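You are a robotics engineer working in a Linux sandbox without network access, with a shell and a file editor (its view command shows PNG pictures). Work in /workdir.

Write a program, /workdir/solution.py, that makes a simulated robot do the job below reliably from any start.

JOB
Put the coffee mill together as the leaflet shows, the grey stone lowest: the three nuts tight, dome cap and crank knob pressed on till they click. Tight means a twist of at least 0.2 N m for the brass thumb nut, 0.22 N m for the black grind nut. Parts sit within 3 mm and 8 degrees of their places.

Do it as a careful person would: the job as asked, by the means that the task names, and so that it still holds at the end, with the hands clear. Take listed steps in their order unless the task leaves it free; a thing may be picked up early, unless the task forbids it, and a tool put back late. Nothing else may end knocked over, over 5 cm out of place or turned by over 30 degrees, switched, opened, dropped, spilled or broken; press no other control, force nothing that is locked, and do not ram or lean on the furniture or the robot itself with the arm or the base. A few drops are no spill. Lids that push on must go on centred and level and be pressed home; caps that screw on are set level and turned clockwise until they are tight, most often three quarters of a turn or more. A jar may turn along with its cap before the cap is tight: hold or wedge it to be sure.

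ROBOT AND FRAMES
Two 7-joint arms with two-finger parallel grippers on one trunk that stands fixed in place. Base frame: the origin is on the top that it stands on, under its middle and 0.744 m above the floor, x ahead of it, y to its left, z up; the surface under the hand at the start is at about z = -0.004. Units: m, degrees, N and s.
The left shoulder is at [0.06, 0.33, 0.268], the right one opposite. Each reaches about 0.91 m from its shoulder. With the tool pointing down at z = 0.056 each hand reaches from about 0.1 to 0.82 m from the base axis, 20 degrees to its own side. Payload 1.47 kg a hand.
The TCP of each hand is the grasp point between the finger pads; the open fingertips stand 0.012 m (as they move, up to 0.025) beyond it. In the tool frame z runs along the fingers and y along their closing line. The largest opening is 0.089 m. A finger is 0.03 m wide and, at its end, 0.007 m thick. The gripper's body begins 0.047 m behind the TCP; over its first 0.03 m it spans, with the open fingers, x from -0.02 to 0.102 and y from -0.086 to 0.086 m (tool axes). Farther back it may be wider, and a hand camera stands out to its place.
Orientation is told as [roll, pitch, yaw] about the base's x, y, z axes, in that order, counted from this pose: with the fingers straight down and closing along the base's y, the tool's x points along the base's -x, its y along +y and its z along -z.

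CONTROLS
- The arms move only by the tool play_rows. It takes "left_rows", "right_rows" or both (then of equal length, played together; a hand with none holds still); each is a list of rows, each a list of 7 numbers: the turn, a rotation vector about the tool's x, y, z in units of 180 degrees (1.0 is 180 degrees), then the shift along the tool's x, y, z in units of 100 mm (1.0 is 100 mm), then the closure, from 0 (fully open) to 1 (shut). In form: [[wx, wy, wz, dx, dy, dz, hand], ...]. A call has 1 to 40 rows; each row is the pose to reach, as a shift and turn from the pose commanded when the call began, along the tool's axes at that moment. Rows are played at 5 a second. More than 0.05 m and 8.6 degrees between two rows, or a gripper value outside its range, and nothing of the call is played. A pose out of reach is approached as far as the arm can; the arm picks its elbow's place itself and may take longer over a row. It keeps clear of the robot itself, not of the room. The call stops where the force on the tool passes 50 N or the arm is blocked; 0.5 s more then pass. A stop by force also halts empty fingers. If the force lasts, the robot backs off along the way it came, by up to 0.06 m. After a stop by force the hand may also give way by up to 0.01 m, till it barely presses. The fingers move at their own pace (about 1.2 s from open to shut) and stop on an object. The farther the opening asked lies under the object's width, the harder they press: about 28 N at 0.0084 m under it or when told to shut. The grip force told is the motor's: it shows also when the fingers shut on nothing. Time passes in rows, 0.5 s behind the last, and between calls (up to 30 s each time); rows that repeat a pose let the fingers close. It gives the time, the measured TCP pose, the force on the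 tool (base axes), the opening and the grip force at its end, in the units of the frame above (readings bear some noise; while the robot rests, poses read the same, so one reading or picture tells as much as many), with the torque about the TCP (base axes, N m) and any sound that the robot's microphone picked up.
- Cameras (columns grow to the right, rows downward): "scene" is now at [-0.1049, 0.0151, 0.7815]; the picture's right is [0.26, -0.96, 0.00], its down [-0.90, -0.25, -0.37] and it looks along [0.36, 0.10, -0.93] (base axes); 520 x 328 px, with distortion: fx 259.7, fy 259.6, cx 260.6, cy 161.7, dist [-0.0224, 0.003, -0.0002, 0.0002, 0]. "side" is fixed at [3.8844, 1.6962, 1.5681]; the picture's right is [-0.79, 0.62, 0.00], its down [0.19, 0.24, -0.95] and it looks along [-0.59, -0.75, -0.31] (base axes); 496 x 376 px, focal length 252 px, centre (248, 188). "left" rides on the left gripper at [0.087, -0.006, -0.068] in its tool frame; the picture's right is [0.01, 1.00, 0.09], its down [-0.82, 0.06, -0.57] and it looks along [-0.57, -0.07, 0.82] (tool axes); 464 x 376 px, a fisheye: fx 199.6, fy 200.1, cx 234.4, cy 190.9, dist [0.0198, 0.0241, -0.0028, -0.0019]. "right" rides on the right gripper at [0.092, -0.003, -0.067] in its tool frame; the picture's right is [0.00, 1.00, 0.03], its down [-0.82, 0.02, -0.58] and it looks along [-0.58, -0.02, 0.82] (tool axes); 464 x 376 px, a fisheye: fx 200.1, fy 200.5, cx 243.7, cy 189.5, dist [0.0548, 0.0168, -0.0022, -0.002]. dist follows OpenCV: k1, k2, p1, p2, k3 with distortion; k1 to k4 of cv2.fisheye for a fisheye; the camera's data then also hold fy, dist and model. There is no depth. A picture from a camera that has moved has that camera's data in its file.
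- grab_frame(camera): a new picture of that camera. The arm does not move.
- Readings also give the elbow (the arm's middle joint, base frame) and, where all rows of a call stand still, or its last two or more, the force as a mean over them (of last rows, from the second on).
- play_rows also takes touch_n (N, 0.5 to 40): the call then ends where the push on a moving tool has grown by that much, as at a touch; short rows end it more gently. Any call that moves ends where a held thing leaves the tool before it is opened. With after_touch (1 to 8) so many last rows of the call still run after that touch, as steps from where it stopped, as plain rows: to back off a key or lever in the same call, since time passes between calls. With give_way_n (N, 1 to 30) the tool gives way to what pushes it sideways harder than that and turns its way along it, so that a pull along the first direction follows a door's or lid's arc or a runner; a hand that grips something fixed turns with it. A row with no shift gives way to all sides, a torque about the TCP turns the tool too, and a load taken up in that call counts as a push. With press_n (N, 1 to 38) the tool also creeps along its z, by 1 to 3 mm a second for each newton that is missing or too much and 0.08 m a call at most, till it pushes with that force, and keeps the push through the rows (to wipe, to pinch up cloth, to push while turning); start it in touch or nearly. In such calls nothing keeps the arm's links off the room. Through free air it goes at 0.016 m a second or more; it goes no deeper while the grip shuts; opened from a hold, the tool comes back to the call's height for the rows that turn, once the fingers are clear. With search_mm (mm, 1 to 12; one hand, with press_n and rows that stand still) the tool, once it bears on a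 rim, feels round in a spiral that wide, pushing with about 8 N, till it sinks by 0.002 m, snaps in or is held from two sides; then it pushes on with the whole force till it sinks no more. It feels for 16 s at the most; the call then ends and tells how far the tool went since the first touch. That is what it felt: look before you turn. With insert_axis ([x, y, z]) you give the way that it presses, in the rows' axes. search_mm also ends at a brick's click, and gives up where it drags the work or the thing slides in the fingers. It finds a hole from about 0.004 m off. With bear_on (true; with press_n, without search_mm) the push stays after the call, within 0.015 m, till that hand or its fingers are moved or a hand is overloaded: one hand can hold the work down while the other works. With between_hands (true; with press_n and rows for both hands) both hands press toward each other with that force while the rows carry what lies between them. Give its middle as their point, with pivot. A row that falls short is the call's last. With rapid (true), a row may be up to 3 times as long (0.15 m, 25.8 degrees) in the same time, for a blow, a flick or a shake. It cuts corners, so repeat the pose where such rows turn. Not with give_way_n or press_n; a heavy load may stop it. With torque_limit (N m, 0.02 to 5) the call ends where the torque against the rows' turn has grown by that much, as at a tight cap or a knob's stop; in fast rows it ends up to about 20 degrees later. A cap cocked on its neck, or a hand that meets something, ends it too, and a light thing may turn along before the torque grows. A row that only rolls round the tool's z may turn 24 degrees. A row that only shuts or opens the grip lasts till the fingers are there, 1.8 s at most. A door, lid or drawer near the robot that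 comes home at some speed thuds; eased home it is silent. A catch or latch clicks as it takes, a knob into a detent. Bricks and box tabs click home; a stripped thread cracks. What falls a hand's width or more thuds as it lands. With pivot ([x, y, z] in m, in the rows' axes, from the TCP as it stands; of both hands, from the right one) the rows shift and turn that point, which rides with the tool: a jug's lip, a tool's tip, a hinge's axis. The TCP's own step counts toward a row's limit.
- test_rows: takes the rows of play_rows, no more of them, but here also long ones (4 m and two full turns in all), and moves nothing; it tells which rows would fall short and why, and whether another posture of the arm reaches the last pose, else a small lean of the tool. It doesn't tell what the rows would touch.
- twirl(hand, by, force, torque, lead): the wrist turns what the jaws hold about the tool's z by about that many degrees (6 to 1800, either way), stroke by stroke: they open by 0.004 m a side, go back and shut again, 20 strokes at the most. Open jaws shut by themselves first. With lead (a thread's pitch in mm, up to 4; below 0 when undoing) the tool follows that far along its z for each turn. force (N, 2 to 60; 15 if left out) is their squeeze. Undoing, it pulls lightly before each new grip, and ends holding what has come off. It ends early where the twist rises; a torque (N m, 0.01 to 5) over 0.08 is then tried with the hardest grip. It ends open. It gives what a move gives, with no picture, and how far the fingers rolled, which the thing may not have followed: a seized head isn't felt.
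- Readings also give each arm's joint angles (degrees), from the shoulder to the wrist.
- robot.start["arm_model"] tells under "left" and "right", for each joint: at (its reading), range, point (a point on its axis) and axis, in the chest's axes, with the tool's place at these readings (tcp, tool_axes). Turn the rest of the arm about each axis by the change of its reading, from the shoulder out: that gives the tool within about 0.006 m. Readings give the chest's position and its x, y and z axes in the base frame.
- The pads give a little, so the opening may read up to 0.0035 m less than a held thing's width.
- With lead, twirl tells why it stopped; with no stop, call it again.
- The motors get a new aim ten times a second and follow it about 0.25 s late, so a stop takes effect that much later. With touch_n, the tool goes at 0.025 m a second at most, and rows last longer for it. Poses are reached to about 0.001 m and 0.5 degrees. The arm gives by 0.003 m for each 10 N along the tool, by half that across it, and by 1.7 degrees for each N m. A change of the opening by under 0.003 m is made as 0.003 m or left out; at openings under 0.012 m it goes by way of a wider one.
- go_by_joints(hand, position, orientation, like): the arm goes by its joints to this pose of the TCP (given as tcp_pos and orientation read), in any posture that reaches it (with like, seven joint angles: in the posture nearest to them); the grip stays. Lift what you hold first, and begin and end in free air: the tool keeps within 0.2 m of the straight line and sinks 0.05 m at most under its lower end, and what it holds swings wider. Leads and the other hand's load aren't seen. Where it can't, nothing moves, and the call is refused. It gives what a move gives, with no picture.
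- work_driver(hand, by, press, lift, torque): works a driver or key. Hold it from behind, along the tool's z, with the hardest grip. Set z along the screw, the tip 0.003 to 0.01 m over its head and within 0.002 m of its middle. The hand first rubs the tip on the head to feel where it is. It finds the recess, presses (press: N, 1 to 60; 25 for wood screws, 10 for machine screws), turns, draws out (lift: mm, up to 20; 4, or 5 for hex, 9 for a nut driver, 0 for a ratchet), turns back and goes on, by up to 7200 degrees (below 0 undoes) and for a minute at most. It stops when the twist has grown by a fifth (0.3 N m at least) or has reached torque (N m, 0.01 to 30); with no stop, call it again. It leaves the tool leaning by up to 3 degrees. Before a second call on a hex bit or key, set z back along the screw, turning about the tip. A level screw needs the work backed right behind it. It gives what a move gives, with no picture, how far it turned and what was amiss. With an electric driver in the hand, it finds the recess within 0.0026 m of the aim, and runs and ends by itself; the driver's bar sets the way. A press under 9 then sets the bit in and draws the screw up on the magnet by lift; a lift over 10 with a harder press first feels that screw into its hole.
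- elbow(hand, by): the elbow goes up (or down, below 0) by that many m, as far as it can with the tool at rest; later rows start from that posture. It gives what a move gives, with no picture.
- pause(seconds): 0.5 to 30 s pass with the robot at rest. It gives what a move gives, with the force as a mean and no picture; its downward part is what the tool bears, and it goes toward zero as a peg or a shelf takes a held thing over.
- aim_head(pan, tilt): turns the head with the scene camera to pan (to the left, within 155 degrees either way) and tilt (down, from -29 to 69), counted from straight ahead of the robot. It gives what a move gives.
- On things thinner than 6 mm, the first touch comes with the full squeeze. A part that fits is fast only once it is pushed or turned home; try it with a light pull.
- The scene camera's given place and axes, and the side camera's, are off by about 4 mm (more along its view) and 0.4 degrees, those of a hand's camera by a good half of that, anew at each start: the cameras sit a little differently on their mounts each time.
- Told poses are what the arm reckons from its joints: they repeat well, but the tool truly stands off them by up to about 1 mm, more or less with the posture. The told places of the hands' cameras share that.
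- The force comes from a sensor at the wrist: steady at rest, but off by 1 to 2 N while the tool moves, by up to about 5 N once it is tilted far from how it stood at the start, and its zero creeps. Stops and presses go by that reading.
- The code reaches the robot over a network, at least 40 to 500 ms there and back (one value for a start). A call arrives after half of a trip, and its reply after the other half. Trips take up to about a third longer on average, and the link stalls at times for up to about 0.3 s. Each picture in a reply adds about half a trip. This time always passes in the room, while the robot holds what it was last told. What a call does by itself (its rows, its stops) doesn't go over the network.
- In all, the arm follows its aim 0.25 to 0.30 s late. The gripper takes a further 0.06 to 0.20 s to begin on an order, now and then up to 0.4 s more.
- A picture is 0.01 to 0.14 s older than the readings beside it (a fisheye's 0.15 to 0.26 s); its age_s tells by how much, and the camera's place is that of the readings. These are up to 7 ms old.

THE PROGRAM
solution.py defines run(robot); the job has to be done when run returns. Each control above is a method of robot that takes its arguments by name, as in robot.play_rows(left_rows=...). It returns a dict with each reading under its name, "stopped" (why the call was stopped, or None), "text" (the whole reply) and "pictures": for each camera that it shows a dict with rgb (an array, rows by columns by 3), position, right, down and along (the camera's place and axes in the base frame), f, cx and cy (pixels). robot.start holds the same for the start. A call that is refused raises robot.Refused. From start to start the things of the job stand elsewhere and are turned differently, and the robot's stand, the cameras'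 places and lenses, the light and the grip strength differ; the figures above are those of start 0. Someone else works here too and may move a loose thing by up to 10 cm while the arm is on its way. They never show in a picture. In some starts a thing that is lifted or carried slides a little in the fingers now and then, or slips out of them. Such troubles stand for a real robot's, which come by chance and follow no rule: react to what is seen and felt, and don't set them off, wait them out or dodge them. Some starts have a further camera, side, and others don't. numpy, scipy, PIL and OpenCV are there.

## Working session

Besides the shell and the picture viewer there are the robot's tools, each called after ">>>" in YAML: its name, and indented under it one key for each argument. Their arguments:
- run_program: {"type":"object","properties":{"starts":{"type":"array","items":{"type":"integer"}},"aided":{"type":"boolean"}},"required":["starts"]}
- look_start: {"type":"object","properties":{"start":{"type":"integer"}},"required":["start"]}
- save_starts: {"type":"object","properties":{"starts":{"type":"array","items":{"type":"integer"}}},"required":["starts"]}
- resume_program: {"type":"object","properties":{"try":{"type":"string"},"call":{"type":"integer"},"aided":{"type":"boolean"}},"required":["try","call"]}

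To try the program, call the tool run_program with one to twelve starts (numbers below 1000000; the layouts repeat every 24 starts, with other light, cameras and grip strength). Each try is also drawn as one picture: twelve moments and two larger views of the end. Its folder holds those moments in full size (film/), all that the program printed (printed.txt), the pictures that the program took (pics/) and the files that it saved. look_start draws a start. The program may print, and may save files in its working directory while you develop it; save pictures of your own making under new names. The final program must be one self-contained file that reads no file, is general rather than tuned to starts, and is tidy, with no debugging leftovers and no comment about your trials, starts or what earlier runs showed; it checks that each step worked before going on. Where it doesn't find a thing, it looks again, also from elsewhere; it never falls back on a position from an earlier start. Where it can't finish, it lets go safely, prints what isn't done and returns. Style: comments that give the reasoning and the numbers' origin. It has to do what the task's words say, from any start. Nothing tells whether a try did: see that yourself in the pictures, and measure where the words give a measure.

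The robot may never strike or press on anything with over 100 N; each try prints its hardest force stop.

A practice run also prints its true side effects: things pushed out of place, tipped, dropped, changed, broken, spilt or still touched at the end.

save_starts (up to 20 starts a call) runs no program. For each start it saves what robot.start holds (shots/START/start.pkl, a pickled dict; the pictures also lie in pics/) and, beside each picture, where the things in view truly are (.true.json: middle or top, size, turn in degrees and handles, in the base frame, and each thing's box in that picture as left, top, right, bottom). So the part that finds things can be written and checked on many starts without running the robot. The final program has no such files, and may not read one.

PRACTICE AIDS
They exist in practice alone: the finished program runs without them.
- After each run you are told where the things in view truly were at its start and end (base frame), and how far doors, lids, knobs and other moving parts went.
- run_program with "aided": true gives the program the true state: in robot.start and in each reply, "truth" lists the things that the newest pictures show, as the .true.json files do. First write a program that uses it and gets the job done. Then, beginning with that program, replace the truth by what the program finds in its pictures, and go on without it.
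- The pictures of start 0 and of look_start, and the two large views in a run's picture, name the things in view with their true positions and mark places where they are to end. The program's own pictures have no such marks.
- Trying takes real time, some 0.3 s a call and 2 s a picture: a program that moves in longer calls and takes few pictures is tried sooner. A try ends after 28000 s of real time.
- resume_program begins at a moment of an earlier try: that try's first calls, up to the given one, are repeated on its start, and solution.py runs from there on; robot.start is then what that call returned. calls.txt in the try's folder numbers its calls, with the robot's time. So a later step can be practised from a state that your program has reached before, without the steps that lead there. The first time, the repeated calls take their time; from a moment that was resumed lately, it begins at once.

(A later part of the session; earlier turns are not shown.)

```bash
cd /workdir && cat src/i_plan.py
```

```text
from h_find import *  # DEV

# ----------------------------------------------------------------------------
# Choosing how to take a part and where to take it
# ----------------------------------------------------------------------------

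HOVER = 55.0  # the hand looks at a part from this far above its grasp
DRAWER_OUT, DRAWER_IN = 86.0, 50.0  # from home: where it is lowered, and where the fingers have to let go


@dataclass(eq=False)
class Grasp:
    arm: Arm
    hold: np.ndarray  # the tool's pose in the part's frame, once the fingers have squared the part up
    tool: np.ndarray = None  # where the fingers shut, in the base frame
    opening: float = 0  # on the way down to there
    cost: float = 0


@dataclass
class Plan:
    part: Part
    grasp: Grasp
    goal: np.ndarray  # the part's pose afterwards, in the mill's frame
    mounts: bool  # or is it only set down on the table?


def holding(kind, rest, side, tilt, height, offset=0):
    """The tool's pose in the frame of a resting part, the fingertips' edge across its axis at that height on it."""
    pose, sine = kind.resting(rest), np.sin(np.radians(abs(tilt)))
    anchor = apply(pose, UP * height)
    # Tilted, a corner of the 30 mm wide fingers is lowest; it has to keep 1.5 mm off the ground.
    room = anchor[2] - 1.5 if height > 0 else 2
    aside = np.clip(15 - room / max(sine, 0.01), 0, 13) if tilt else 0
    # The fingers have to reach past the middle of a part that lies on its round side.
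    deeper = np.clip(room - (15 - aside) * sine, 0, 4) if rest % 180 else 0
    if kind.name == 'drawer' and side % 180:
        anchor[1] -= kind.length / 7.5  # its knob moves its centre of gravity to the front
    elif kind.name == 'drawer':
        deeper = -14  # at its ends, the fingers stop short of the knob
    hold = inverse(pose) @ tool_pose(anchor + heading(side) * offset, side, tilt)
    return hold @ shift(-np.sign(tilt) * aside, 0, deeper - fingertip(kind.span(hold)))


def laden_hand(kind, hold):
    return np.r_[empty_hand(kind.span(hold)), apply(inverse(hold), kind.shape.edge[::2])]


class Planner:
    # What it costs to come closer to something than each of MARGINS.
    CRAMP = np.array([0, 0, 5, 2, 0.8, 0.4])
    SHIFT_TILTS = (0, 15, -15, 25, -25, 35, -35, -45, -55)  # beyond 35 the camera meets the table

    def __init__(self, world, arms, way_to):
        self.world, self.arms, self.way_to = world, arms, way_to
        self.strains = {}
        self.setbacks = []  # (arm, tool pose) where a plan has failed

    def strain(self, arm, tool, width, opening, least=2):
        """How awkward it is to grip or let go at the pose; infinite where the arm does
        not get there from above or keeps less than the least margin from other things."""
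        key = arm, (tool.round(2) + 0.0).tobytes(), round(opening), least
        if key not in self.strains:
            self.strains[key] = np.inf
            if arm.reaches(tool) and arm.reaches(shift(z=HOVER) @ tool):
                hits = self.world.hits(self.world.arm_points(arm, tool, empty_hand(opening)))
                # The map is too coarse for the spindle between fingers less than 16 mm apart.
                if not hits[MARGINS.index(least)] and not self.world.hits(apply(tool, empty_hand(max(width, 16))))[0]:
                    (_, distance, _, twist, _), elbow = arm.polar(tool), arm.posture(tool)[0][3]
                    # From about 170 mm, the robot may find the wrist too near the other arm's shoulder.
                    apart = norm((apply(tool, -UP * arm.HAND) - arm.shoulder * [1, -1, 1])[:2])
                    self.strains[key] = (self.CRAMP @ ((hits > 0) + hits / 100) + (190 / apart) ** 6
                                         + (twist / 160) ** 4 + ((distance - 450) / 250) ** 2 + (45 / elbow) ** 6)
        return self.strains[key]

    def redraw(self, without):
        self.world.redraw(without)
        self.strains = {}

    def distrust(self, arm, tool):
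        """Poses like those that have failed cost more, and in the end they are barred."""
        cost = sum(3 + 6 * (norm(rotation_vector(inverse(failed) @ tool)) < 40) for other, failed in self.setbacks
                   if other is arm and norm((failed - tool)[:3, 3]) < 30)
        return cost if cost < 12 else np.inf

    def grasps(self, part, tilts, least, skew=0, offset=0):
        """The ways to take a part as it lies, the easiest first. The fingers
        may come down turned from it by a skew, and beside its middle by an offset."""
        kind, rest, found = part.kind, part.rest, []
        sides = (0, 90, 180, 270) if rest % 180 or rest and kind.period else kind.sides
        for side, tilt in itertools.product(sides, tilts):
            endwise = rest % 180 and side % 180
            heights = [max(kind.hold, min(0.55 * kind.height, 10) if tilt else 0.3)]
            if endwise or rest == 180 or rest and kind.length:
                heights = [kind.height / 2]
            elif kind.hold < 0:  # fingertips can only reach below a part that lies on the board's rib
                heights.append(kind.hold)
            for height, arm, spare in itertools.product(heights, self.arms, (20, 10)):
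                hold = holding(kind, rest, side, tilt, height, offset)
                opening = min(kind.span(hold) + spare, FULL_OPENING)
                tool = turn_about(apply(part.pose @ hold, UP * fingertip(opening)), skew) @ part.pose @ hold
                cost = self.strain(arm, tool, kind.span(hold), opening, least) + self.distrust(arm, tool)
                if cost < np.inf and kind.shape.distance(
                        apply(inverse(part.pose) @ tool, empty_hand(opening)[::2])).min() > 1.5:
                    cost += (2 * (spare < 20) + 10 * bool(endwise) + 20 * (kind.hold < 0 < height)
                             + abs(skew) / 10 + abs(offset) / 4 + abs(tilt - tilts[0]) / 20
                             + norm(rotation_vector(inverse(arm.aim) @ tool)) / 150)
                    found.append(Grasp(arm, hold, tool, opening, cost))
        return sorted(found, key=lambda grasp: grasp.cost)

    def options(self, part, grasps, goals, mounts):
        """The plans that join one of the grasps with one of the goals, the easiest first."""
        found = []
        for grasp, goal in itertools.product(grasps, goals):
            width = part.kind.span(grasp.hold)
            # Set down with tilted fingers, a part may have to fall the last 3 mm.
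            tool = shift(z=part.kind.short if mounts else 3) @ self.world.mill @ goal @ grasp.hold
            if abs(tool[2, 1]) < 0.1 and -60 < side_and_tilt(tool)[1] < 50:
                cost = (grasp.cost + self.distrust(grasp.arm, tool)
                        + self.strain(grasp.arm, tool, width, width + 10, 2 if mounts else 10))
                if mounts and part.kind.name == 'drawer':
                    slide = self.world.mill[:3, 1] * (DRAWER_OUT - DRAWER_IN) * self.world.scale
                    cost += self.strain(grasp.arm, shift(*slide) @ tool, width, width + 10)
                found.append((cost, Plan(part, grasp, goal, mounts)))
        return [plan for cost, plan in sorted(found, key=first_item) if cost < np.inf]

    def first_workable(self, plans, refused):
        """The first plan that the robot agrees to; `refused` gathers the tool poses that it does not."""
        for plan in plans:
            grasp, goal = plan.grasp, self.world.mill @ plan.goal
            ends = ((grasp.tool, empty_hand(grasp.opening)),
                    (goal @ grasp.hold, laden_hand(plan.part.kind, grasp.hold)))
            if len(refused) < 60 and not any(arm is grasp.arm and np.allclose(tool, other, atol=0.05)
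                                             for tool, _ in ends for arm, other in refused):
                barred = next((tool for tool, hand in ends if not self.way_to(grasp.arm, tool, hand)), None)
                (start, _), (end, laden) = ends
                if barred is None and any(self.world.routes(grasp.arm, start, end, laden)):
                    return plan
                refused.append((grasp.arm, end if barred is None else barred))
        return None

    def onward(self, part, seats, least):
        """Takes an upright part to one of its seats, and turns any other a quarter turn nearer to upright."""
        if part.rest:
            return self.to_table(part, (), least, max(rest for rest in part.kind.rests if rest < abs(part.rest)))
        return self.first_workable(self.options(part, self.grasps(part, part.kind.tilts, least), seats, True), [])

    def free_spots(self, part):
        """Places on the table with room all round, near the mill and handy for both arms."""
        world = self.world
        points = grid(z=world.table_z)
        free = world.table & (world.charts[0][cells(world.ground, points)] < world.table_z)
        free &= ~self.in_drawer_lane(points)
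        score = (np.minimum(ndimage.distance_transform_edt(free) * COARSE, 130)
                 - 0.1 * norm(points - world.mill[:3, 3]) - 0.05 * norm(points - part.middle))
        for arm in self.arms:
            score -= 0.25 * np.maximum(np.abs(norm((points - arm.shoulder)[..., :2]) - 460) - 140, 0)
        for _ in range(8):
            spot = points[np.unravel_index(score.argmax(), score.shape)]
            score[norm(points - spot) < 90] = -np.inf
            yield spot

    def goals_at(self, spot, kind, rest):
        poses = [shift(*spot) @ turn(z=yaw) @ kind.resting(rest) for yaw in range(0, 360, 15)]
        return [inverse(self.world.mill) @ pose for pose in poses
                if self.world.depth(apply(pose, kind.shape.edge), MARGINS.index(16)) < 0]

    def resting_place(self, part, arm, hold):
        """Where a part that is in the hand can be set down, or None."""
        for rest, spot in itertools.product(sorted(part.kind.rests, key=abs), self.free_spots(part)):
            goals = self.goals_at(spot, part.kind, rest)
            for plan in self.options(part, [Grasp(arm, hold)], goals, False)[:3]:
                if self.way_to(arm, self.world.mill @ plan.goal @ hold, laden_hand(part.kind, hold)):
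                    return self.world.mill @ plan.goal
        return None

    def in_drawer_lane(self, points):
        """Whether the points are where the drawer, and the fingers beside it, still have to pass."""
        x, y, _ = np.moveaxis(apply(inverse(self.world.mill), points), -1, 0) / self.world.scale
        return (np.abs(x) < 60) & (y < FRONT) & (y > -175) & (not self.world.mounted)

    def to_table(self, part, seats, least, rest=None, skew=0, offset=0):
        """Sets the part down elsewhere; if seats are given, then so that it can go onward from there."""
        world, kind = self.world, part.kind
        rest = part.rest if rest is None else rest
        grasps, refused = self.grasps(part, self.SHIFT_TILTS, least, skew, offset), []
        for spot in self.free_spots(part) if grasps else ():
            goals = self.goals_at(spot, kind, rest)
            if abs(part.rest - rest) >= 90 and kind.height < 3 * kind.width:  # a squat part tips on by itself
                goals += self.goals_at(spot, kind, part.rest - np.copysign(80, part.rest))
            for _ in range(6 if kind.period > 90 or rest else 1):
                plan = self.first_workable(self.options(part, grasps, goals, False), refused)
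                if plan is None:
                    break
                if not seats or self.onward(Part(kind, world.mill @ plan.goal), seats, 2):
                    return plan
                goals = [goal for goal in goals if goal[:3, 1] @ plan.goal[:3, 1] < 0.8]
        return None

    def make_room(self, part, seats, least):
        """Moves another part that lies where the hand has to go."""
        self.redraw(self.world.loose)
        plan = self.onward(part, seats, least) or self.to_table(part, seats, least)
        if plan is None:
            return None
        hand = np.r_[empty_hand(plan.grasp.opening), laden_hand(part.kind, plan.grasp.hold)]
        swept = np.vstack([apply(pose @ plan.grasp.hold, hand) for pose in (part.pose, self.world.mill @ plan.goal)])
        for other in self.world.loose:
            if (other is not part and other.pose is not None
                    and other.kind.shape.distance(apply(inverse(other.pose), swept)).min() < 12):
                plan = self.out_of_the_way(other)
                if plan:
                    return plan
        return None

    def out_of_the_way(self, part):
        self.redraw([part])
        return self.to_table(part, (), 6) or self.to_table(part, (), 2) or self.fish_out(part)

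    def fish_out(self, part):
        """Takes a part from a cramped place by whatever hold there is."""
        self.redraw([part])
        skews = (0, 15, -15, 30, -30, 42, -42) if part.rest % 180 or len(part.kind.sides) <= 4 else (0,)
        for least, offset, skew in itertools.product((2, 0), (0, 10, -10), skews):
            plan = self.to_table(part, (), least, skew=skew, offset=offset)
            if plan:
                return plan
        return None

    def next_move(self, part, seats):
        """The next move that brings the part nearer to one of its seats, or None."""
        for other in self.world.loose:
            if other is not part and other.pose is not None and self.in_drawer_lane(
                    apply(other.pose, other.kind.shape.edge)).any():
                return self.out_of_the_way(other)
        if self.world.askew(part):
            return self.out_of_the_way(part)
        for least in (6, 2):
            self.redraw([part])
            for way in (self.onward, self.to_table, self.make_room):
                plan = way(part, seats, least)
                if plan:
                    return plan
        return self.fish_out(part)
```

```bash
cd /workdir && sed -n 1,420p src/j_job.py
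```

```text
from i_plan import *  # DEV

# ----------------------------------------------------------------------------
# The job
# ----------------------------------------------------------------------------


class Job:
    TIGHT = 0.32  # N m: the 0.2 and 0.22 asked for, and half as much again
    LEAST_TIGHT = 0.26  # N m: still enough where the fingers slip on the nut before that
    # Bearing, distance and height of an idle hand. The shoulder's link juts out to the
    # arm's inner side; with the arm turned this far back it is out of the other one's way.
    PARK = 135, 400, 420
    # Bearing, distance and wrist turn for the survey. The hand hides what is behind its
    # camera, so it is turned to and fro until every place shows from at least two of them.
    OUTLOOKS = ((42, 500, 0), (14, 500, 0), (-14, 500, 0), (-42, 500, 0),
                (-65, 265, -70), (-30, 265, -30), (20, 265, 30), (55, 300, 90), (120, 300, -90))
    # The hand's tilts and distances for a look at something. How a part lies shows best from low down.
    CLOSE_UP = (25, 70), (10, 70), (0, 100), (-25, 170), (-45, 200)
    OVERVIEW = (0, 230), (20, 230), (-25, 300), (-45, 330)
    # As it gets tight, the grind nut drags the crank clockwise by some 4 degrees. The parts below follow
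    # less, for the play in their square holes. Each is set back by its share beforehand.
    DRAG = {'sleeve': 2, 'white stone': 1.5, 'worm': 3, 'crank': 4}

    def __init__(self, robot):
        self.robot = robot  # DEV
        self.troubles = Trouble, robot.Refused, ValueError  # the last is raised by a fit that has nothing to go by
        self.arms = [Arm(robot, name) for name in ('left', 'right')]
        self.world = self.planner = None
        self.active = None  # the arm that is not parked
        self.trail = []  # the poses that it has passed since
        self.load = None  # the part in its fingers, and the tool's pose in the part's frame
        self.decoys = []  # what was taken for a part, but was not there to be gripped
        self.survey_offsets = itertools.cycle((0, 60, 30))  # each survey looks from other places than the last

    # Getting about

    def park(self):
        arm = self.active
        if arm and self.world:
            bearing, distance, height = self.PARK
            goal, hand = arm.from_polar(bearing * arm.outward, distance, height, 0, 0), empty_hand(arm.opening)
            while self.trail and not any(self.world.routes(arm, arm.aim, goal, hand)):
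                # Out of a cramped place, the hand goes back the way it came.
                arm.rise(max(0, (self.trail[-1] - arm.aim)[2, 3]))
                arm.hop(self.trail.pop())
            self.travel(arm, goal, hand)
        elif arm:
            arm.sweep(*self.PARK)
        self.active, self.trail = None, []

    def use(self, arm):
        """Only one arm is over the table at a time."""
        if arm is not self.active:
            self.park()
            self.active = arm

    def way_to(self, arm, goal, hand):
        """A way that is clear of the things and of the robot itself, or None."""
        for way in itertools.islice(self.world.routes(arm, arm.aim, goal, hand), 3):
            self.use(arm)
            if arm.allows([arm.aim, *way, goal]):
                return way
        return None

    def travel(self, arm, goal, hand, opening=None):
        # The robot tests rows, in which the elbow drifts; by the joints it may get through all the same.
        way = self.way_to(arm, goal, hand) or next(self.world.routes(arm, arm.aim, goal, hand), None)
        if way is None:
            log('noway', arm.name, arm.polar(arm.aim), arm.polar(goal), len(list(self.world.routes(arm, arm.aim, goal, hand))))  # DEV
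            raise NoWay('there is no clear way')
        arm.go_straight(way[0])
        if arm.posture(way[0]):
            self.trail.append(way[0])
        for pose in way[1:]:
            arm.hop(pose)
            self.trail.append(pose)
        if opening is not None and abs(arm.opening - opening) > 3:
            arm.grip(opening)
        # The map may lack something, so the hand comes down slowly enough to stop at a touch.
        if self.load or np.allclose(goal, arm.aim, atol=0.01):
            arm.go_straight(goal)
        elif arm.feel(goal, 12, 25) > 4:
            raise Trouble('the hand met something')

    def go(self, arm, goal, opening):
        """Takes the empty hand to the goal, with the fingers that far open."""
        self.use(arm)
        self.travel(arm, goal, empty_hand(arm.opening, opening), opening)

    def easiest(self, choices, opening, least=10):
        """Of (arm, tool pose) choices, those that the empty hand can go to, the easiest first."""
        costs = [(self.planner.strain(arm, tool, opening, opening, least) + 2 * (arm is not self.active)
                  + norm(rotation_vector(inverse(arm.aim) @ tool)) / 150, (arm, tool)) for arm, tool in choices]
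        for cost, (arm, tool) in sorted(costs, key=first_item):
            if cost < np.inf and self.way_to(arm, tool, empty_hand(arm.opening, opening)):
                yield arm, tool

    def reach_for(self, point, opening, above, arms=None):
        """Brings an upright hand over the point; returns the arm and the pose with the fingertips on the point."""
        self.planner.redraw(())
        tools = [tool_pose(point + UP * (fingertip(opening) + above), side) for side in range(0, 360, 30)]
        for arm, tool in self.easiest(itertools.product(arms or self.arms, tools), opening, 6):
            self.go(arm, tool, opening)
            return arm, shift(z=-above) @ tool
        raise NoWay('it is out of reach')

    # Looking

    def get_ready(self):
        """Lifts both hands above all things and turns the arms outward, before anything is known of the table."""
        self.world = self.active = None
        for arm in self.arms:
            arm.play(arm.line(shift(z=max(0, 400 - arm.aim[2, 3])) @ arm.aim))
        for arm in sorted(self.arms, key=lambda arm: -arm.aim[1, 3] * arm.outward):
            self.use(arm)
            for bearing in max(arm.polar(arm.aim)[0] * arm.outward, -10) + np.array([0, 25, 50]):
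                with suppress(Trouble):
                    arm.hop(arm.from_polar(bearing * arm.outward, *self.PARK[1:], 0, 0))
                    break

    def survey(self):
        """Pairs of pictures of the whole table, from two arcs about each shoulder, over the top of the leaflet."""
        views, offset = [], next(self.survey_offsets)
        for arm in self.arms:
            self.park()
            self.use(arm)
            arm.grip(FULL_OPENING)
            for bearing, distance, twist in self.OUTLOOKS:
                for step in (0, 40):
                    arm.sweep(bearing, distance + offset + step, World.TALLEST + 50, twist, -25)
                    views.append(arm.look())
        return views

    def look_at(self, point, stances, count=3):
        """Pictures of a point from different sides, each in the first of the stances that there is room for."""
        self.planner.redraw(())
        sides, views = range(0, 360, 30), []
        top = np.r_[point[:2], max(point[2], self.world.support(point) + 8)]

        def choices():
            for tilt, distance in stances:
                tools = [tool_pose(point, side, tilt) @ shift(z=-distance) for side in sides]
                yield from self.easiest([(arm, tool) for arm in self.arms for tool in tools
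                                         if self.world.in_sight(tool @ arm.mount, top)], FULL_OPENING)

        for _ in range(count):
            for arm, tool in itertools.islice(choices(), 3):
                with suppress(NoWay):
                    self.go(arm, tool, FULL_OPENING)
                    views.append(arm.look())
                    sides = [side for side in sides if abs(wrap(side - side_and_tilt(tool)[0])) > 80]
                    break
        return views

    def measure_mill(self, survey):
        """Calibrates each hand's camera on the mill, from all round it and by touching the spindle."""
        world, spindle_tops = self.world, {}
        views = [view for arm in self.arms
                 for view in nearest_views([view for view in survey if view.arm is arm], world.mill[:3, 3], 3)]
        tip = apply(world.mill, UP * SPINDLE_TOP * world.scale)
        for arm in reversed(self.arms):
            bearing = azimuth(tip - arm.shoulder)
            for twist, tilt in ((-135, 0), (-45, -30), (45, 0), (135, -30), (135, 20), (-45, 20)):
                choices = [(arm, tool_pose(tip + UP * 35, bearing + twist + more, tilt)) for more in (0, -20, 20)]
                for _, tool in self.easiest(choices, FULL_OPENING):
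                    with suppress(NoWay):
                        self.go(arm, tool, FULL_OPENING)
                        views.append(arm.look())
                        break
            try:
                _, tool = self.reach_for(tip, 0, 20, [arm])
            except NoWay:
                continue  # this arm will not work at the mill
            if arm.feel(shift(z=-15) @ tool, 3, 3) > 0.5:
                spindle_tops[arm] = arm.tool[2, 3] - fingertip(0)
            arm.rise(25)
        world.scale = calibrate(views, self.arms, world.mill, world.scale, spindle_tops)
        world.mill = between(*(arm.mill for arm in self.arms), 0.5)

    def take_stock(self):
        """Maps the table, measures the mill and finds the parts."""
        L.tag = 'survey'  # DEV
        if restore(self, Planner): return True  # DEV
        self.get_ready()
        pairs = self.survey()
        # The table is told to lie at about -4 mm; its height is fitted along with the mill's place, turn and size.
        support, mill, scale = find_slab(pairs[::2], BODY, 'dark', -4.0, (15, 15, 4, 5, 0.04))
        if support < 0.3:
            raise Trouble('the mill was not found')
        world = self.world = World(pairs, mill, scale)
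        self.planner, views = Planner(world, self.arms, self.way_to), pairs[::2]
        L.tag = 'calibrate'  # DEV
        self.measure_mill(views)
        world.board = find_board(views, BOARD.scaled(world.scale), world.table_z)
        world.loose = [Part(kind.scaled(world.scale)) for kind in KINDS]
        world.map_others(pairs)
        # Big parts first, and plain ones before doubtful ones: each one found rules out its place.
        by_size = sorted(world.loose, key=lambda part: -np.prod(np.ptp(part.kind.shape.points, axis=0)[:2]))
        for part in by_size:
            score, pose = search(views, world, part.kind)
            part.pose = pose if score > PLAIN_MATCH else None
            log_part('seen', Part(part.kind, pose), score)  # DEV
        if not self.seek(by_size, views):  # what is missing may have been moved meanwhile
            self.seek(by_size, self.survey()[::2])
        log_state(self)  # DEV
        return True

    def seek(self, parts, views):
        """Looks for the parts in pictures of the whole table; returns whether all were found."""
        world = self.world
        for part in parts:
            if part.kind.name in ON_BOARD and world.board is not None and part.last_seen is None:
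                self.confirm(part, views, (apply(world.board, [ON_BOARD[part.kind.name] * world.scale, 0, 0]), 35))
            self.confirm(part, views)
        return all(part.pose is not None for part in parts)

    def confirm(self, part, views, near=None):
        """Finds the part in the pictures and makes sure of it from close by."""
        L.tag = 'confirm ' + part.kind.name  # DEV
        fallen, wrong = part.last_seen is not None, []
        for askew in sorted({False, fallen}):
            for _ in range(3):
                if part.pose is not None:
                    return True
                score, pose = search(views, self.world, part.kind, near, wrong + self.decoys, askew)
                log_part('guess' + '/' * askew, Part(part.kind, pose), score)  # DEV
                if score < WEAK_MATCH * 0.7:
                    break
                wrong.append(Part(part.kind, pose))
                spot = wrong[-1].middle
                close = self.look_at(spot, self.CLOSE_UP, 2 + fallen) or nearest_views(views, spot, 3)
                self.recognise(part, close, spot, part.kind.rests, fallen and len(close) > 1)
        return part.pose is not None

    def recognise(self, part, views, spot, rests, fallen=False):
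        """Takes the part's pose from close pictures, or forgets it if the part is not at the spot."""
        score, pose = examine(views, self.world, part.kind, spot, rests, fallen)
        log_part('close', Part(part.kind, pose), score)  # DEV
        if len(rests) > 1 or fallen: log('   tries', [(round(e), round(lean_of(p))) for e, p in L.tries])  # DEV
        part.pose = pose if score > WEAK_MATCH else None

    def find(self, part):
        """Looks for a part where it was last, and then all over the table."""
        L.tag = 'find ' + part.kind.name  # DEV
        missed, part.hard_to_see = part.hard_to_see, False
        if part.last_seen is not None:
            spot = np.r_[part.last_seen[:2], self.world.table_z]
            views = self.look_at(spot, self.OVERVIEW)
            if views and self.confirm(part, views, (spot, 200)):
                part.hard_to_see = missed and norm(part.middle - part.last_seen) < 5
                return
        pairs = self.survey()
        self.world.map_others(pairs)
        if not self.seek([part], pairs[::2]):
            self.decoys = []
            raise Trouble('it was not found')

    # Taking parts and setting them down

    @staticmethod
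    def miss(part, why):
        part.pose, part.hard_to_see = None, True
        raise Moved(why)

    def doubt_neighbours(self, part, views):
        """Forgets the parts that may have been moved up to this one, unless the pictures show them in their places."""
        for other in self.world.loose:
            if (other.pose is not None and norm(other.middle - part.last_seen) < 150
                    and match(views, other.kind.shape, refine(views, other.kind, other.pose, 1.0)) < WEAK_MATCH):
                other.pose, other.last_seen = None, other.middle

    def check_place(self, part, view):
        """Corrects the part's pose by a picture from above its grasp."""
        planned = part.pose
        self.recognise(part, [view], part.middle, [part.rest])
        if part.pose is None:
            self.miss(part, 'it is no longer there')
        # Of the turns that look alike, take the one that the plan was made for.
        turned = azimuth(part.pose[:3, 1]) - azimuth(planned[:3, 1])
        error = wrap(turned, part.kind.period_at(part.rest) or 1e-6)
        if abs(error) > 150:  # one picture is too little to be sure of that
            self.miss(part, 'it seems to lie the other way round')
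        part.pose = turn_about(part.middle, error - turned) @ part.pose
        if abs(error) > 10 or norm(part.middle - part.last_seen) > 5:
            raise Moved('it lies otherwise')

    def pick(self, part, grasp):
        arm, kind, planned = grasp.arm, part.kind, part.pose
        L.tag = 'pick ' + kind.name  # DEV
        self.world.redraw()
        self.go(arm, shift(z=HOVER) @ grasp.tool, grasp.opening)
        views, blockers = [arm.look()], self.world.blockers(part.middle)
        by_sight = (not part.hard_to_see and not self.world.askew(part)
                    and self.world.in_sight(views[0].camera, part.middle + UP * 8))
        part.hard_to_see, part.last_seen = False, part.middle
        if by_sight:
            self.check_place(part, views[0])
        tool = part.pose @ inverse(planned) @ grasp.tool
        arm.go_straight(shift(z=HOVER - 5) @ tool)
        if arm.feel(tool, 5) > 3:
            part.pose = None
            self.doubt_neighbours(part, views)
            raise Trouble('the hand met something on its way down')
        views.append(arm.look())
        part.pose = refine(views, kind, part.pose, 1.0, blockers) if by_sight else planned
        log_part('final', part, outline_support(views[1:], kind.shape, part.pose))  # DEV
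        # From so low only its edges tell: they come to 0.35 and more, and without it to about 0.1.
        if (by_sight and self.world.in_sight(views[1].camera, part.middle)
                and outline_support(views[1:], kind.shape, part.pose, blockers=blockers) < 0.25):
            self.miss(part, 'it is not between the fingers')
        arm.grip(0)
        held = inverse(arm.tool) @ part.pose
        if len(kind.sides) <= 4 and kind.name != 'crank' or part.rest % 180:
            held[:3, :3] = grasp.hold[:3, :3].T  # flat faces are squared up by the fingers
        held[1, 3] = -held[1, 2] * kind.height / 2  # and every part is centred
        self.load = part, inverse(held)
        if arm.opening < 3 and kind.name != 'washer':  # the thin washer is easily missed
            self.decoys.append(Part(kind, part.pose))
        part.pose = None
        self.check_load(arm)
        log_held(self, arm, 'gripped')  # DEV
        arm.rise(30, 10)

    def check_load(self, arm):
        part, hold = self.load
        span = part.kind.span(hold)
        if not span * part.kind.neck - 5 < arm.opening < span + 3:  # the pads give by up to 3.5 mm
            raise Trouble('it is not held')

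    def carry(self, arm, pose):
        """Takes the held part to the pose; returns the hold as it is on arrival."""
        part, hold = self.load
        self.world.redraw()
        self.travel(arm, pose @ hold, laden_hand(part.kind, hold))
        self.check_load(arm)
        self.load = part, hold_seen(arm.look(), part.kind, hold)
        log_held(self, arm, 'arrived', hold)  # DEV
        return self.load[1]

    def let_go(self, arm, pose):
        (part, hold), self.load = self.load, None
        arm.grip(max(arm.opening, part.kind.span(hold)) + 10)
        part.pose, part.last_seen = pose, arm.tool[:3, 3]
        return part

    def set_down(self, arm, pose):
        L.tag = 'set ' + self.load[0].kind.name  # DEV
        hold = self.carry(arm, shift(z=30) @ pose)
        arm.go_straight(shift(z=25) @ pose @ hold)
        arm.feel(shift(z=-8) @ pose @ hold, 3, 4)
        self.let_go(arm, pose).settle(self.world.table_z)
        arm.rise(HOVER, 15)

    def free_hand(self):
        """Sets down what is held, if that can be done, and draws the hand back."""
        arm = self.active
        if arm is None:
            return
        if self.load and arm.opening > 5:
            part, hold = self.load
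            try:
                self.check_load(arm)
                arm.feel(shift(z=HOVER) @ arm.aim, 12)
                self.planner.redraw(())
                pose = self.planner.resting_place(Part(part.kind, arm.tool @ inverse(hold)), arm, hold)
                if pose is not None:
                    return self.set_down(arm, pose)
            except Trouble:
                pass
            if self.load and arm.opening > 5:
                arm.feel(shift(z=self.world.table_z - arm.aim[2, 3]) @ arm.aim)
        if self.load:
            self.let_go(arm, None)
        elif arm.closure == 1 and arm.opening > 5:
            arm.grip(arm.opening + 10)
        if arm.aim[2, 3] < World.TALLEST - HOVER:
            arm.play(arm.line(shift(z=HOVER) @ arm.aim, 15))

    # Mounting

    def mounted(self, name):
        return next(part for part in self.world.mounted if part.kind.name == name)

    def pin(self, knob):
        """The knob's pose in the crank's frame."""
        return shift(CRANK_PIN * self.world.scale, 0, knob.seat - self.mounted('crank').kind.seat)

    def seats(self, kind):
        """The poses in the mill's frame that the part may be lowered to."""
        scale = self.world.scale
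        if kind.name == 'drawer':
            places = [shift(0, (FRONT + DRAWER_HALF - DRAWER_OUT) * scale, kind.seat + 1)]
        elif kind.name == 'thumb nut':
            studs = [shift(x * scale, 0, kind.seat) for x in (STUD_X, -STUD_X)]
            places = [stud for stud in studs if all(norm((self.world.mill @ stud - part.pose)[:3, 3]) > 5
                                                    for part in self.world.mounted)]
        elif kind.name == 'knob':
            places = [inverse(self.world.mill) @ self.mounted('crank').pose @ self.pin(kind)]
        else:
            places = [shift(z=kind.seat) @ turn(z=self.DRAG.get(kind.name, 0))]
        start = 0 if kind.period else -azimuth((self.world.mill @ places[0])[:3, 0])
        return [place @ turn(z=start + yaw) for place in places for yaw in range(0, 360, kind.period or 15)]

    def thread_on(self, arm, seat):
        """Lowers the held part over its spindle, stud or pin, and lets go of it."""
        part, _ = self.load
        kind = part.kind
        L.tag = 'put ' + kind.name  # DEV
        clear = self.world.support(seat[:3, 3]) - seat[2, 3] + 6
        hold = self.carry(arm, shift(z=clear + 8) @ seat)
        tool = shift(z=kind.short) @ seat @ hold
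        arm.go_straight(shift(z=clear) @ seat @ hold)
        # The holes leave 0.6 mm all round, about as much as the cameras are off.
        # So where the part comes to bear too early, the hand feels round for the hole.
        for spiral in (3, 3, 5, 7, None):
            arm.feel(shift(z=tool[2, 3] - 3 - arm.aim[2, 3]) @ arm.aim)
            self.check_load(arm)
            if arm.tool[2, 3] - tool[2, 3] > 3.5 and spiral:
                arm.play([arm.aim] * 3, press_n=6, search_mm=spiral, insert_axis=(-arm.aim[2, :3]).tolist())
```

```bash
cd /workdir && sed -n 421,900p src/j_job.py
```

```text
            log('gap', kind.name, spiral, (arm.tool - tool)[:3, 3])  # DEV
            if arm.tool[2, 3] - tool[2, 3] <= 3.5:
                break
        else:
            raise Trouble('it does not go down to its seat')
        log_held(self, arm, 'seated')  # DEV
        self.let_go(arm, self.world.mill @ inverse(arm.mill) @ seat)

    def slide_drawer(self, arm, entry):
        part, _ = self.load
        L.tag = 'put drawer'  # DEV
        scale, inward = self.world.scale, entry[:3, 1]
        hold = self.carry(arm, shift(z=25) @ entry)
        arm.go_straight(shift(z=15) @ entry @ hold)
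        arm.feel(shift(z=-6) @ entry @ hold, 3, 3)
        start = shift(z=0.7) @ arm.aim
        arm.move([shift(z=4) @ start, start])  # so short a move alone would be left out
        # The slot leaves about 1.2 mm on either side and above. Where an edge catches, try beside it.
        for aside, higher in ((0, 0), (0, -0.7), (1.5, -0.3), (-1.5, -0.3), (0, 1), (3, 0), (-3, 0)):
            lane = shift(*entry[:3, 0] * aside + UP * higher) @ start
            arm.go_straight(lane, 10)
            if arm.feel(shift(*inward * (DRAWER_OUT - DRAWER_IN) * scale) @ lane, 6, 3) < 6:
                break
        else:
            arm.go_straight(start, 10)
            raise Trouble('it does not go into its slot')
        home = shift(*inward * DRAWER_OUT * scale - UP) @ entry
        sticks_out = inward @ (home - arm.tool @ inverse(hold))[:3, 3]
        self.let_go(arm, self.world.mill @ inverse(arm.mill) @ home)
        # The fingers are now at the mill's front. They take the drawer anew by its end, and then by its knob.
        for back, stroke in ((31 * scale, 31 * scale), (19 * scale, sticks_out - 31 * scale + 4)):
            arm.go_straight(shift(*-inward * back) @ arm.aim)
            arm.grip(0)
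            gripped, goal = arm.tool, shift(*inward * stroke) @ arm.aim
            if arm.feel(goal, 6, 3) > 5.5:
                arm.feel(goal, 12, 2)  # with much more, the fingers would slide
            sticks_out -= inward @ (arm.tool - gripped)[:3, 3]
            log('drawer out', round(sticks_out, 1), round(arm.opening, 1))  # DEV
            arm.grip(part.kind.width + 10)
        arm.go_straight(shift(*-inward * 12) @ arm.aim)
        if sticks_out > 3:
            raise Stuck('it does not shut')

    def turning_room(self, part):
        """The arm with the longest free stroke about a nut: (arm, tool at its start, degrees)."""
        self.planner.redraw([part])
        width, strokes = part.kind.width, []
        for arm in self.arms:
            point = apply(arm.mill @ inverse(self.world.mill) @ part.pose, UP * (3 + fingertip(width)))
            tools = [tool_pose(point, azimuth(point - arm.shoulder) + twist) for twist in range(150, -151, -10)]
            for free, run in itertools.groupby(tools, lambda tool: self.planner.strain(
                    arm, tool, width, width + 10) < np.inf):
                run = list(run)[1:-1]
                if free and len(run) > 3:
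                    strokes.append((arm, run[0], 10 * (len(run) - 1)))
        for arm, tool, stroke in sorted(strokes, key=lambda found: -found[2] - 50 * (found[0] is self.active)):
            while stroke >= 30 and self.way_to(arm, tool, empty_hand(width + 10)):
                if self.way_to(arm, tool @ turn(z=stroke), empty_hand(width + 10)):
                    return arm, tool, stroke
                stroke -= 30
        raise Trouble('there is no room to turn it')

    def screw_down(self, part):
        """Runs a nut down its thread of 1 mm pitch, stroke by stroke, and pulls it tight."""
        kind = part.kind
        L.tag = 'screw ' + kind.name  # DEV
        arm, seated, stroke = self.turning_room(part)
        self.go(arm, shift(z=30) @ seated, kind.width + 10)
        start = shift(z=kind.short) @ seated
        if arm.feel(start, 5) > 2:
            raise Trouble('the fingers do not get round it')
        angles, slack = np.linspace(0, stroke, int(np.ceil(stroke / 20)) + 1), []
        for _ in range(int(12 * 360 / stroke)):  # over twice the turns that the thread takes
            slack.append(arm.twist)
            arm.grip(0)
            if not -5 < arm.opening - kind.width < 3:
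                arm.grip(kind.width + 10)
                raise Moved('it is not on its thread')
            sink, tight = min(1 / 360, (start[2, 3] - seated[2, 3]) / stroke), False
            if arm.play([start @ turn(z=angle) @ shift(z=sink * angle) for angle in angles[1:]], torque_limit=0.15):
                left = stroke - rotation_vector(inverse(start) @ arm.aim @ turn(z=10))[2] % 360 + 10
                tight = self.pull_tight(arm, np.median(slack), left + 10)
            arm.grip(kind.width + 10)
            part.screwed += stroke
            if tight and part.screwed < 360 * (kind.short - 3):
                raise Stuck('it jams above its seat')
            if tight:
                return
            start = start @ shift(z=sink * stroke)
            turned = rotation_vector(inverse(start) @ arm.aim @ turn(z=10))[2] % 360 - 10
            arm.move([start @ turn(z=angle) for angle in np.linspace(turned, 0, int(turned / 20) + 2)[1:]])
        raise Trouble('it does not get tight')

    def pull_tight(self, arm, slack, room):
        """After a stop the arm springs back, so the last of the turn is made in small steps."""
        twists, most = [], 0.0
        while len(twists) < min(room, 90) / 3 and most < self.TIGHT:
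            arm.play([arm.aim @ turn(z=3)])
            twists.append(arm.twist - slack)
            most = max(most, sum(twists[-3:]) / 3)  # single readings scatter by 0.03 N m
        log('twists', np.array(twists), slack)  # DEV
        return most >= (self.LEAST_TIGHT if len(twists) >= 30 else self.TIGHT)

    def press_home(self, part):
        """A part slides in the fingers before it clicks, so the shut fingertips push on its top."""
        L.tag = 'press ' + part.kind.name  # DEV
        top = apply(self.active.mill @ inverse(self.world.mill) @ part.pose, UP * part.kind.height)
        arm, tool = self.reach_for(top, 0, 15)
        if arm.feel(shift(z=-4) @ tool, 4, 3) < 1:
            raise Moved('it is not on its pin')
        first_touch = arm.tool[2, 3]  # DEV
        for force in (12, 18, 24, 30, 38):
            arm.feel(shift(z=-22) @ tool, force, 1.5)
            log('press', force, first_touch - tool[2, 3], arm.tool[2, 3] - tool[2, 3], arm.reply.get('heard'))  # DEV
            if any(arm.clicks for arm in self.arms):  # a light catch may have clicked while it was put on
                arm.feel(shift(z=-22) @ tool, min(force + 6, 38), 1.5)  # the click comes a millimetre before the end
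                log('press', 'home', first_touch - tool[2, 3], arm.tool[2, 3] - tool[2, 3], arm.reply.get('heard'))  # DEV
                return
        raise Trouble('it does not click')

    def crank_turn(self, knob=None):
        """Measures how far the mounted crank is turned from its place."""
        L.tag = 'crank'  # DEV
        crank = self.mounted('crank')
        views = self.look_at(apply(crank.pose, [50, 0, 10]), self.CLOSE_UP[2:], 2)
        if not views:
            raise Trouble('the crank cannot be seen')

        def posed(view, angle):
            return view.arm.mill @ turn(z=angle) @ shift(z=crank.kind.seat)

        def sights(q):
            for view, error in zip(views, q[1:].reshape(-1, 3)):
                pose = inverse(view.camera) @ shift(*error) @ posed(view, rough + q[0])
                knobs = [(knob.kind.shape, pose @ self.pin(knob.kind))] if knob else []
                yield from [(view, crank.kind.shape, pose, knobs)] + [(view, *seen, ()) for seen in knobs]

        rough = max(range(-60, 61), key=lambda angle: sum(
            outline_support([view], crank.kind.shape, posed(view, angle)) for view in views))
        # With the knob on there are edges enough to fit each picture's own error of a millimetre too.
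        spread = [2.0] + [1.0 if knob else 0.001] * 3 * len(views)
        fine = fit(lambda q: list(sights(q)), spread, (3, 2) * bool(knob) + (2, 1.5, 1.5))[0]
        crank.pose = self.world.mill @ turn(z=rough + fine) @ shift(z=crank.kind.seat)
        log_part('crank', crank, rough + fine)  # DEV
        return rough + fine

    def wind_crank(self, knob, angle):
        """Turns the crank by its knob. It goes stiffly, and the hand lags by about 0.5 mm for each newton."""
        L.tag = 'wind'  # DEV
        knob.pose = self.world.mill @ self.seats(knob.kind)[0]
        arm, tool = self.reach_for(apply(knob.pose, UP * knob.kind.hold), knob.kind.width + 16, 25)
        arm.feel(tool)
        arm.grip(0)
        way, gripped = (turn_about(self.world.mill[:3, 3], angle) @ tool - tool)[:3, 3], arm.tool
        ordered = gone = 0.0
        while gone < norm(way) - 0.3 and ordered < gone + 8:
            ordered += np.clip(norm(way) - gone, 1.1, 3)
            arm.go_straight(shift(*unit(way) * ordered) @ tool, 1.6)
            gone = unit(way) @ (arm.tool - gripped)[:3, 3]
        arm.grip(knob.kind.width + 16)
        arm.rise(HOVER, 15)

    def square_crank(self):
        """Brings the knob to its place: 2.2 degrees of the crank would put it 3 mm off."""
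        knob = self.mounted('knob')
        angle = self.crank_turn(knob)
        for _ in range(4):
            if abs(angle) > 1:
                self.wind_crank(knob, -angle)
                angle = self.crank_turn(knob)
        if abs(angle) > 2.2:
            raise Stuck(f'it stays turned by {angle:.0f} degrees')
        return True

    def carry_out(self, plan):
        log('PLAN', plan.part.kind.name, plan.grasp.arm.name, 'mount' if plan.mounts else plan.goal[:2, 3], round(plan.grasp.cost, 1), plan.grasp.arm.polar(plan.part.pose @ plan.grasp.hold), plan.grasp.arm.polar(self.world.mill @ plan.goal @ plan.grasp.hold))  # DEV
        arm, goal, at = plan.grasp.arm, self.world.mill @ plan.goal, plan.grasp.tool
        try:
            self.pick(plan.part, plan.grasp)
            at = goal @ plan.grasp.hold
            if not plan.mounts:
                return self.set_down(arm, goal)
            (self.slide_drawer if plan.part.kind.name == 'drawer' else self.thread_on)(arm, arm.mill @ plan.goal)
        except Trouble as trouble:
            if 'left the tool' not in str(trouble):  # a slip says nothing against the plan
                self.planner.setbacks.append((arm, at))
            raise
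        self.world.loose.remove(plan.part)
        self.world.mounted.append(plan.part)

    def advance(self, part, seats):
        """Makes the next move toward mounting a part; returns whether it is on the mill then."""
        for lost in self.world.loose:
            if lost.pose is None and (lost is part or lost.last_seen is not None):
                self.find(lost)
        plan = self.planner.next_move(part, seats)
        if plan is None and self.active:  # the hand may be hemmed in where it is
            self.park()
            return False
        if plan is None:
            if not self.planner.setbacks:  # then it may well be something else that looks like the part
                self.decoys.append(Part(part.kind, part.pose))
                part.pose = None
            self.planner.setbacks = []
            raise Trouble('no hand can bring it to its place')
        self.carry_out(plan)
        return part in self.world.mounted

    def fasten(self, part):
        try:
            if part.kind.name in ('thumb nut', 'grind nut'):
                self.screw_down(part)
            elif part.kind.name in ('cap', 'knob'):
                self.press_home(part)
        except Moved:
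            self.world.mounted.remove(part)
            self.world.loose.append(part)
            part.pose, part.screwed = None, 0
            raise
        return True

    def persist(self, step, tries):
        """Repeats a step until it tells that it is done; gives up after so many troubles."""
        for _ in range(4 * tries):
            try:
                if step():
                    return
            except self.troubles as trouble:
                log('TROUBLE', L.tag, repr(trouble))  # DEV
                if not isinstance(trouble, Trouble): import traceback; log(traceback.format_exc())  # DEV
                self.free_hand()
                tries -= getattr(trouble, 'weight', 1)
                if tries <= 0:
                    raise
        raise Trouble('it gets no nearer to its place')

    def mount(self, part):
        if part.kind.name == 'knob':  # its pin has moved with the grind nut
            self.persist(lambda: self.crank_turn() is not None, 3)
        seats, self.planner.setbacks = self.seats(part.kind), []
        for arm in self.arms:
            arm.clicks = 0
        self.persist(lambda: (part in self.world.mounted or self.advance(part, seats)) and self.fasten(part), 10)
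        self.free_hand()
        log_state(self)  # DEV


def run(robot):
    robot = Counting(robot)  # DEV
    job, to_do = Job(robot), [kind.name for kind in KINDS] + ['setting of the crank']
    try:
        job.persist(job.take_stock, 3)
        for part in list(job.world.loose):
            job.mount(part)
            to_do.remove(part.kind.name)
        job.persist(job.square_crank, 3)
    except job.troubles as trouble:
        print(f'Stopped at the {to_do[0]}: {trouble}. Not done: {", ".join(to_do)}.')
    with suppress(*job.troubles):
        job.park()
    log_end(job)  # DEV
```

```bash
cd /workdir && cat src/d_arm.py
```

```text
from c_view import *  # DEV

# ----------------------------------------------------------------------------
# The arms
# ----------------------------------------------------------------------------


class Trouble(Exception):
    """A step did not work out; it may be tried again."""
    weight = 1.0  # how many of a step's tries it uses up


class NoWay(Trouble):
    """A move was refused; nothing has been touched."""
    weight = 0.5


class Moved(Trouble):
    """A part is not where the plan took it to be."""
    weight = 0.5


class Stuck(Trouble):
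    """Trying again would only force something."""
    weight = np.inf


def polar_line(first, last, step):
    """Places from one to another in Arm.polar's terms, a step or 0.4 degrees to its mm apart."""
    bearing, distance, height, twist, tilt = last - first
    length = norm([np.radians(bearing) * max(first[1], last[1]), distance, height])
    return np.linspace(first, last, int(max(length, np.hypot(bearing + twist, tilt) / 0.4) / step) + 2)


def hops(first, last):
    """Places from one to another in Arm.polar's terms. They lie so close that a move
    by the joints from each to the next keeps within about 15 mm of the line."""
    bearing, distance, _, twist, tilt = np.abs(last - first)
    count = max(bearing / 60, distance / 150, tilt / 36, twist * max(abs(first[4]), abs(last[4])) / 1600)
    return np.linspace(first, last, int(count) + 2)[1:]


class Arm:
    """One arm with its gripper and camera, kept with its elbow up."""

    # From robot.start["arm_model"]: shoulder to elbow and elbow to wrist (each bent
    # away from its joint's axis), the wrist's side offset, and wrist to TCP.
    UPPER_ARM, UPPER_ARM_BEND, FOREARM, FOREARM_BEND = 297.7, 10.16, 351.2, 12.75
    WRIST_OFFSET, HAND = 76.0, 247.0

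    def __init__(self, robot, name):
        self.robot, self.name = robot, name
        self.outward = 1 if name == 'left' else -1
        self.shoulder = np.array([60.0, 330.0 * self.outward, 268.0])
        self.reply = robot.pause(seconds=0.5)
        self.closure = max(0.0, 1 - self.opening / FULL_OPENING)
        self.told_mount = inverse(self.tool) @ camera_pose(self._picture())
        self.mount = self.told_mount.copy()
        self.mill = None  # the mill's pose as this arm reckons it
        self.aim = self.tool  # the commanded pose, from which rows count
        self.clicks = 0  # how many were heard during its moves

    def reading(self, name):
        return np.array(self.reply[f'{self.name}_{name}'], float)

    @property
    def tool(self):
        roll, pitch, yaw = self.reading('orientation')
        return shift(*self.reading('tcp_pos') * 1000) @ turn(z=yaw) @ turn(y=pitch) @ turn(x=roll) @ turn(y=180)

    @property
    def opening(self):
        return float(self.reading('opening')) * 1000

    @property
    def twist(self):
        """The torque that the tool puts on a thing, clockwise seen from above."""
        return float(self.reading('ft_torque')[2])

    def call(self, control, **arguments):
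        self.reply = getattr(self.robot, control)(**arguments)
        self.clicks += 'snap' in str(self.reply.get('heard'))
        log_call(self, control, arguments)  # DEV
        return self.reply['stopped']

    def _picture(self):
        return self.robot.grab_frame(camera=self.name)['pictures'][self.name]

    def look(self):
        self.call('pause', seconds=0.5)  # a picture is up to 0.26 s older than its readings
        return log_view(View(self._picture(), self))  # DEV
        return View(self._picture(), self)

    def polar(self, tool):
        """A pose as bearing and distance from the shoulder, height, wrist turn and tilt.
        A straight line in these keeps the wrist inside its range."""
        offset = tool[:3, 3] - self.shoulder
        side, tilt = side_and_tilt(tool)
        return np.array([azimuth(offset), norm(offset[:2]), tool[2, 3], wrap(side - azimuth(offset)), tilt])

    def from_polar(self, bearing, distance, height, twist, tilt):
        point = self.shoulder * [1, 1, 0] + heading(bearing) * distance + UP * height
        return tool_pose(point, bearing + twist, tilt)

    def posture(self, tool):
        """The joint angles that go with a tool pose, and the places of the upper arm's end,
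        the elbow and the wrist. None where the arm does not reach the pose with its elbow up."""
        axis = tool[:3, 2]
        hub = tool[:3, 3] - self.HAND * axis - self.shoulder
        ahead = forearm = unit(hub * [1, 1, 0])
        for _ in range(5):  # the wrist's offset lies in the plane of forearm and tool
            offset = unit(forearm - (forearm @ axis) * axis + 0.1 * (ahead - (ahead @ axis) * axis))
            wrist = hub - self.WRIST_OFFSET * offset
            span = norm(wrist)
            if not 150 < span < 644 or wrist @ ahead < 65 or offset @ (ahead + UP / 2) < 0.3:
                return None  # folded up (139 mm), stretched (649 mm) or flipped over
            along = (span ** 2 + self.UPPER_ARM ** 2 - self.FOREARM ** 2) / (2 * span)
            outward = wrist / span
            upward = unit(UP - outward * outward[2])
            elbow = outward * along + upward * np.sqrt(self.UPPER_ARM ** 2 - along ** 2)
            dip = np.arctan2(elbow @ upward, span - along) + np.radians(self.FOREARM_BEND)
            forearm = outward * np.cos(dip) - upward * np.sin(dip)
        hinge, wrist_hinge = heading(azimuth(wrist) + 90), np.cross(offset, axis)
        lean = angle_about(hinge, UP, elbow) - self.UPPER_ARM_BEND
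        angles = np.array([-azimuth(wrist), lean, 0, angle_about(hinge, UP, forearm) % 360 - lean,
                           -angle_about(forearm, hinge, wrist_hinge), angle_about(wrist_hinge, forearm, axis),
                           -angle_about(axis, offset, tool[:3, 0])])
        angles[::2] *= self.outward  # the arms are mirror images
        corner = 293 * (UP * np.cos(np.radians(lean)) + heading(azimuth(wrist)) * np.sin(np.radians(lean)))
        return angles, self.shoulder + [corner, elbow, wrist]

    def reaches(self, tool, wrist_range=160):
        """The last joint turns by 175 degrees either way; some of that is kept in hand."""
        posture = self.posture(tool)
        bearing, _, _, twist, _ = self.polar(tool)
        return posture is not None and max(abs(posture[0][6]), abs(twist)) < wrist_range and abs(bearing) < 170

    def _rows(self, poses):
        rows, last = [], np.zeros(3)
        for step in inverse(self.aim) @ poses:
            short = rotation_vector(step)  # past half a turn it flips, and is carried on the long way
            last = min(short, short - 360 * unit(short), key=lambda vector: norm(vector - last))
            rows.append([*last / 180, *step[:3, 3] / 100, self.closure])
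        return {f'{self.name}_rows': np.array(rows).tolist()}

    def allows(self, poses):
        """Whether the robot finds that it would keep clear of itself along the poses."""
        corners = [self.polar(pose) for pose in poses]
        places = np.vstack([polar_line(*ends, 50)[1:] for ends in zip(corners, corners[1:])])
        poses = [self.from_polar(*place) for place in places[::-(len(places) // 40 + 1)][::-1]]
        try:
            text = self.robot.test_rows(**self._rows(poses))['text']  # DEV
            if 'every row is in reach' not in text: log('   test', self.name, self.polar(poses[-1]), len(poses), text[:200].replace('\n', ' '))  # DEV
            return 'would meet' not in text  # DEV
            return 'would meet' not in self.robot.test_rows(**self._rows(poses))['text']
        except self.robot.Refused:
            return False

    def play(self, poses, **options):
        """Plays poses as rows; returns why that stopped, or None."""
        for start in range(0, len(poses), 40):
            batch = poses[start:start + 40]
            stopped = self.call('play_rows', **self._rows(batch), **options)
            way, self.aim = unit(batch[-1][:3, 3] - self.aim[:3, 3]), batch[-1]
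            missed = self.tool[:3, 3] - self.aim[:3, 3]
            if stopped and "row's line" in stopped:
                self.aim = shift(*way * (way @ missed)) @ self.aim
            elif stopped or 'press_n' in options:
                self.aim = self.tool
            elif norm(missed) > 4 + 0.3 * options.get('touch_n', 10):  # the arm gives 0.3 mm to the newton
                self.aim, stopped = self.tool, 'the arm fell short'
            if stopped:
                return stopped
        return None

    def line(self, goal, step=25.0):
        change = inverse(self.aim) @ goal
        count = int(max(norm(change[:3, 3]) / step, norm(rotation_vector(change)) / 8)) + 1
        return [between(self.aim, goal, (k + 1) / count) for k in range(count)]

    def move(self, poses):
        """Plays poses through free air."""
        stopped = self.play(poses)
        if stopped:
            raise Trouble(stopped)

    def go_straight(self, goal, step=25.0):
        if not np.allclose(goal, self.aim, atol=0.01):
            self.move(self.line(goal, step))

    def rise(self, by, step=25.0):
        self.go_straight(shift(z=by) @ self.aim, step)

    def feel(self, goal, force=4, step=5.0):
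        """Goes toward the goal until it touches something; returns how far it stayed short."""
        self.play(self.line(goal, step), touch_n=force)
        return norm((goal - self.aim)[:3, 3])

    def grip(self, opening):
        self.closure = float(np.clip(1 - opening / FULL_OPENING, 0, 1))
        self.play([self.aim])

    def hop(self, goal):
        """Goes by the joints, with the elbow straight above the arm's line. Over many rows the
        elbow would drift aside and down; and this is absolute, where rows are relative."""
        orientation = Rotation.from_matrix((goal @ turn(y=180))[:3, :3]).as_euler('xyz', degrees=True)
        try:
            stopped = self.call('go_by_joints', hand=self.name, position=(goal[:3, 3] / 1000).tolist(),
                                orientation=orientation.tolist(), like=self.posture(goal)[0].tolist())
        except self.robot.Refused as refusal:
            raise NoWay(refusal) from None
        self.aim = self.tool if stopped else goal
        if stopped:
            raise Trouble(stopped)

    def sweep(self, bearing, distance, height, twist=0, tilt=0):
        """Goes to a place above all things. The angles count away from the robot's middle."""
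        place = np.array([bearing * self.outward, distance, height, twist * self.outward, tilt])
        for place in hops(self.polar(self.aim), place):
            self.hop(self.from_polar(*place))
```

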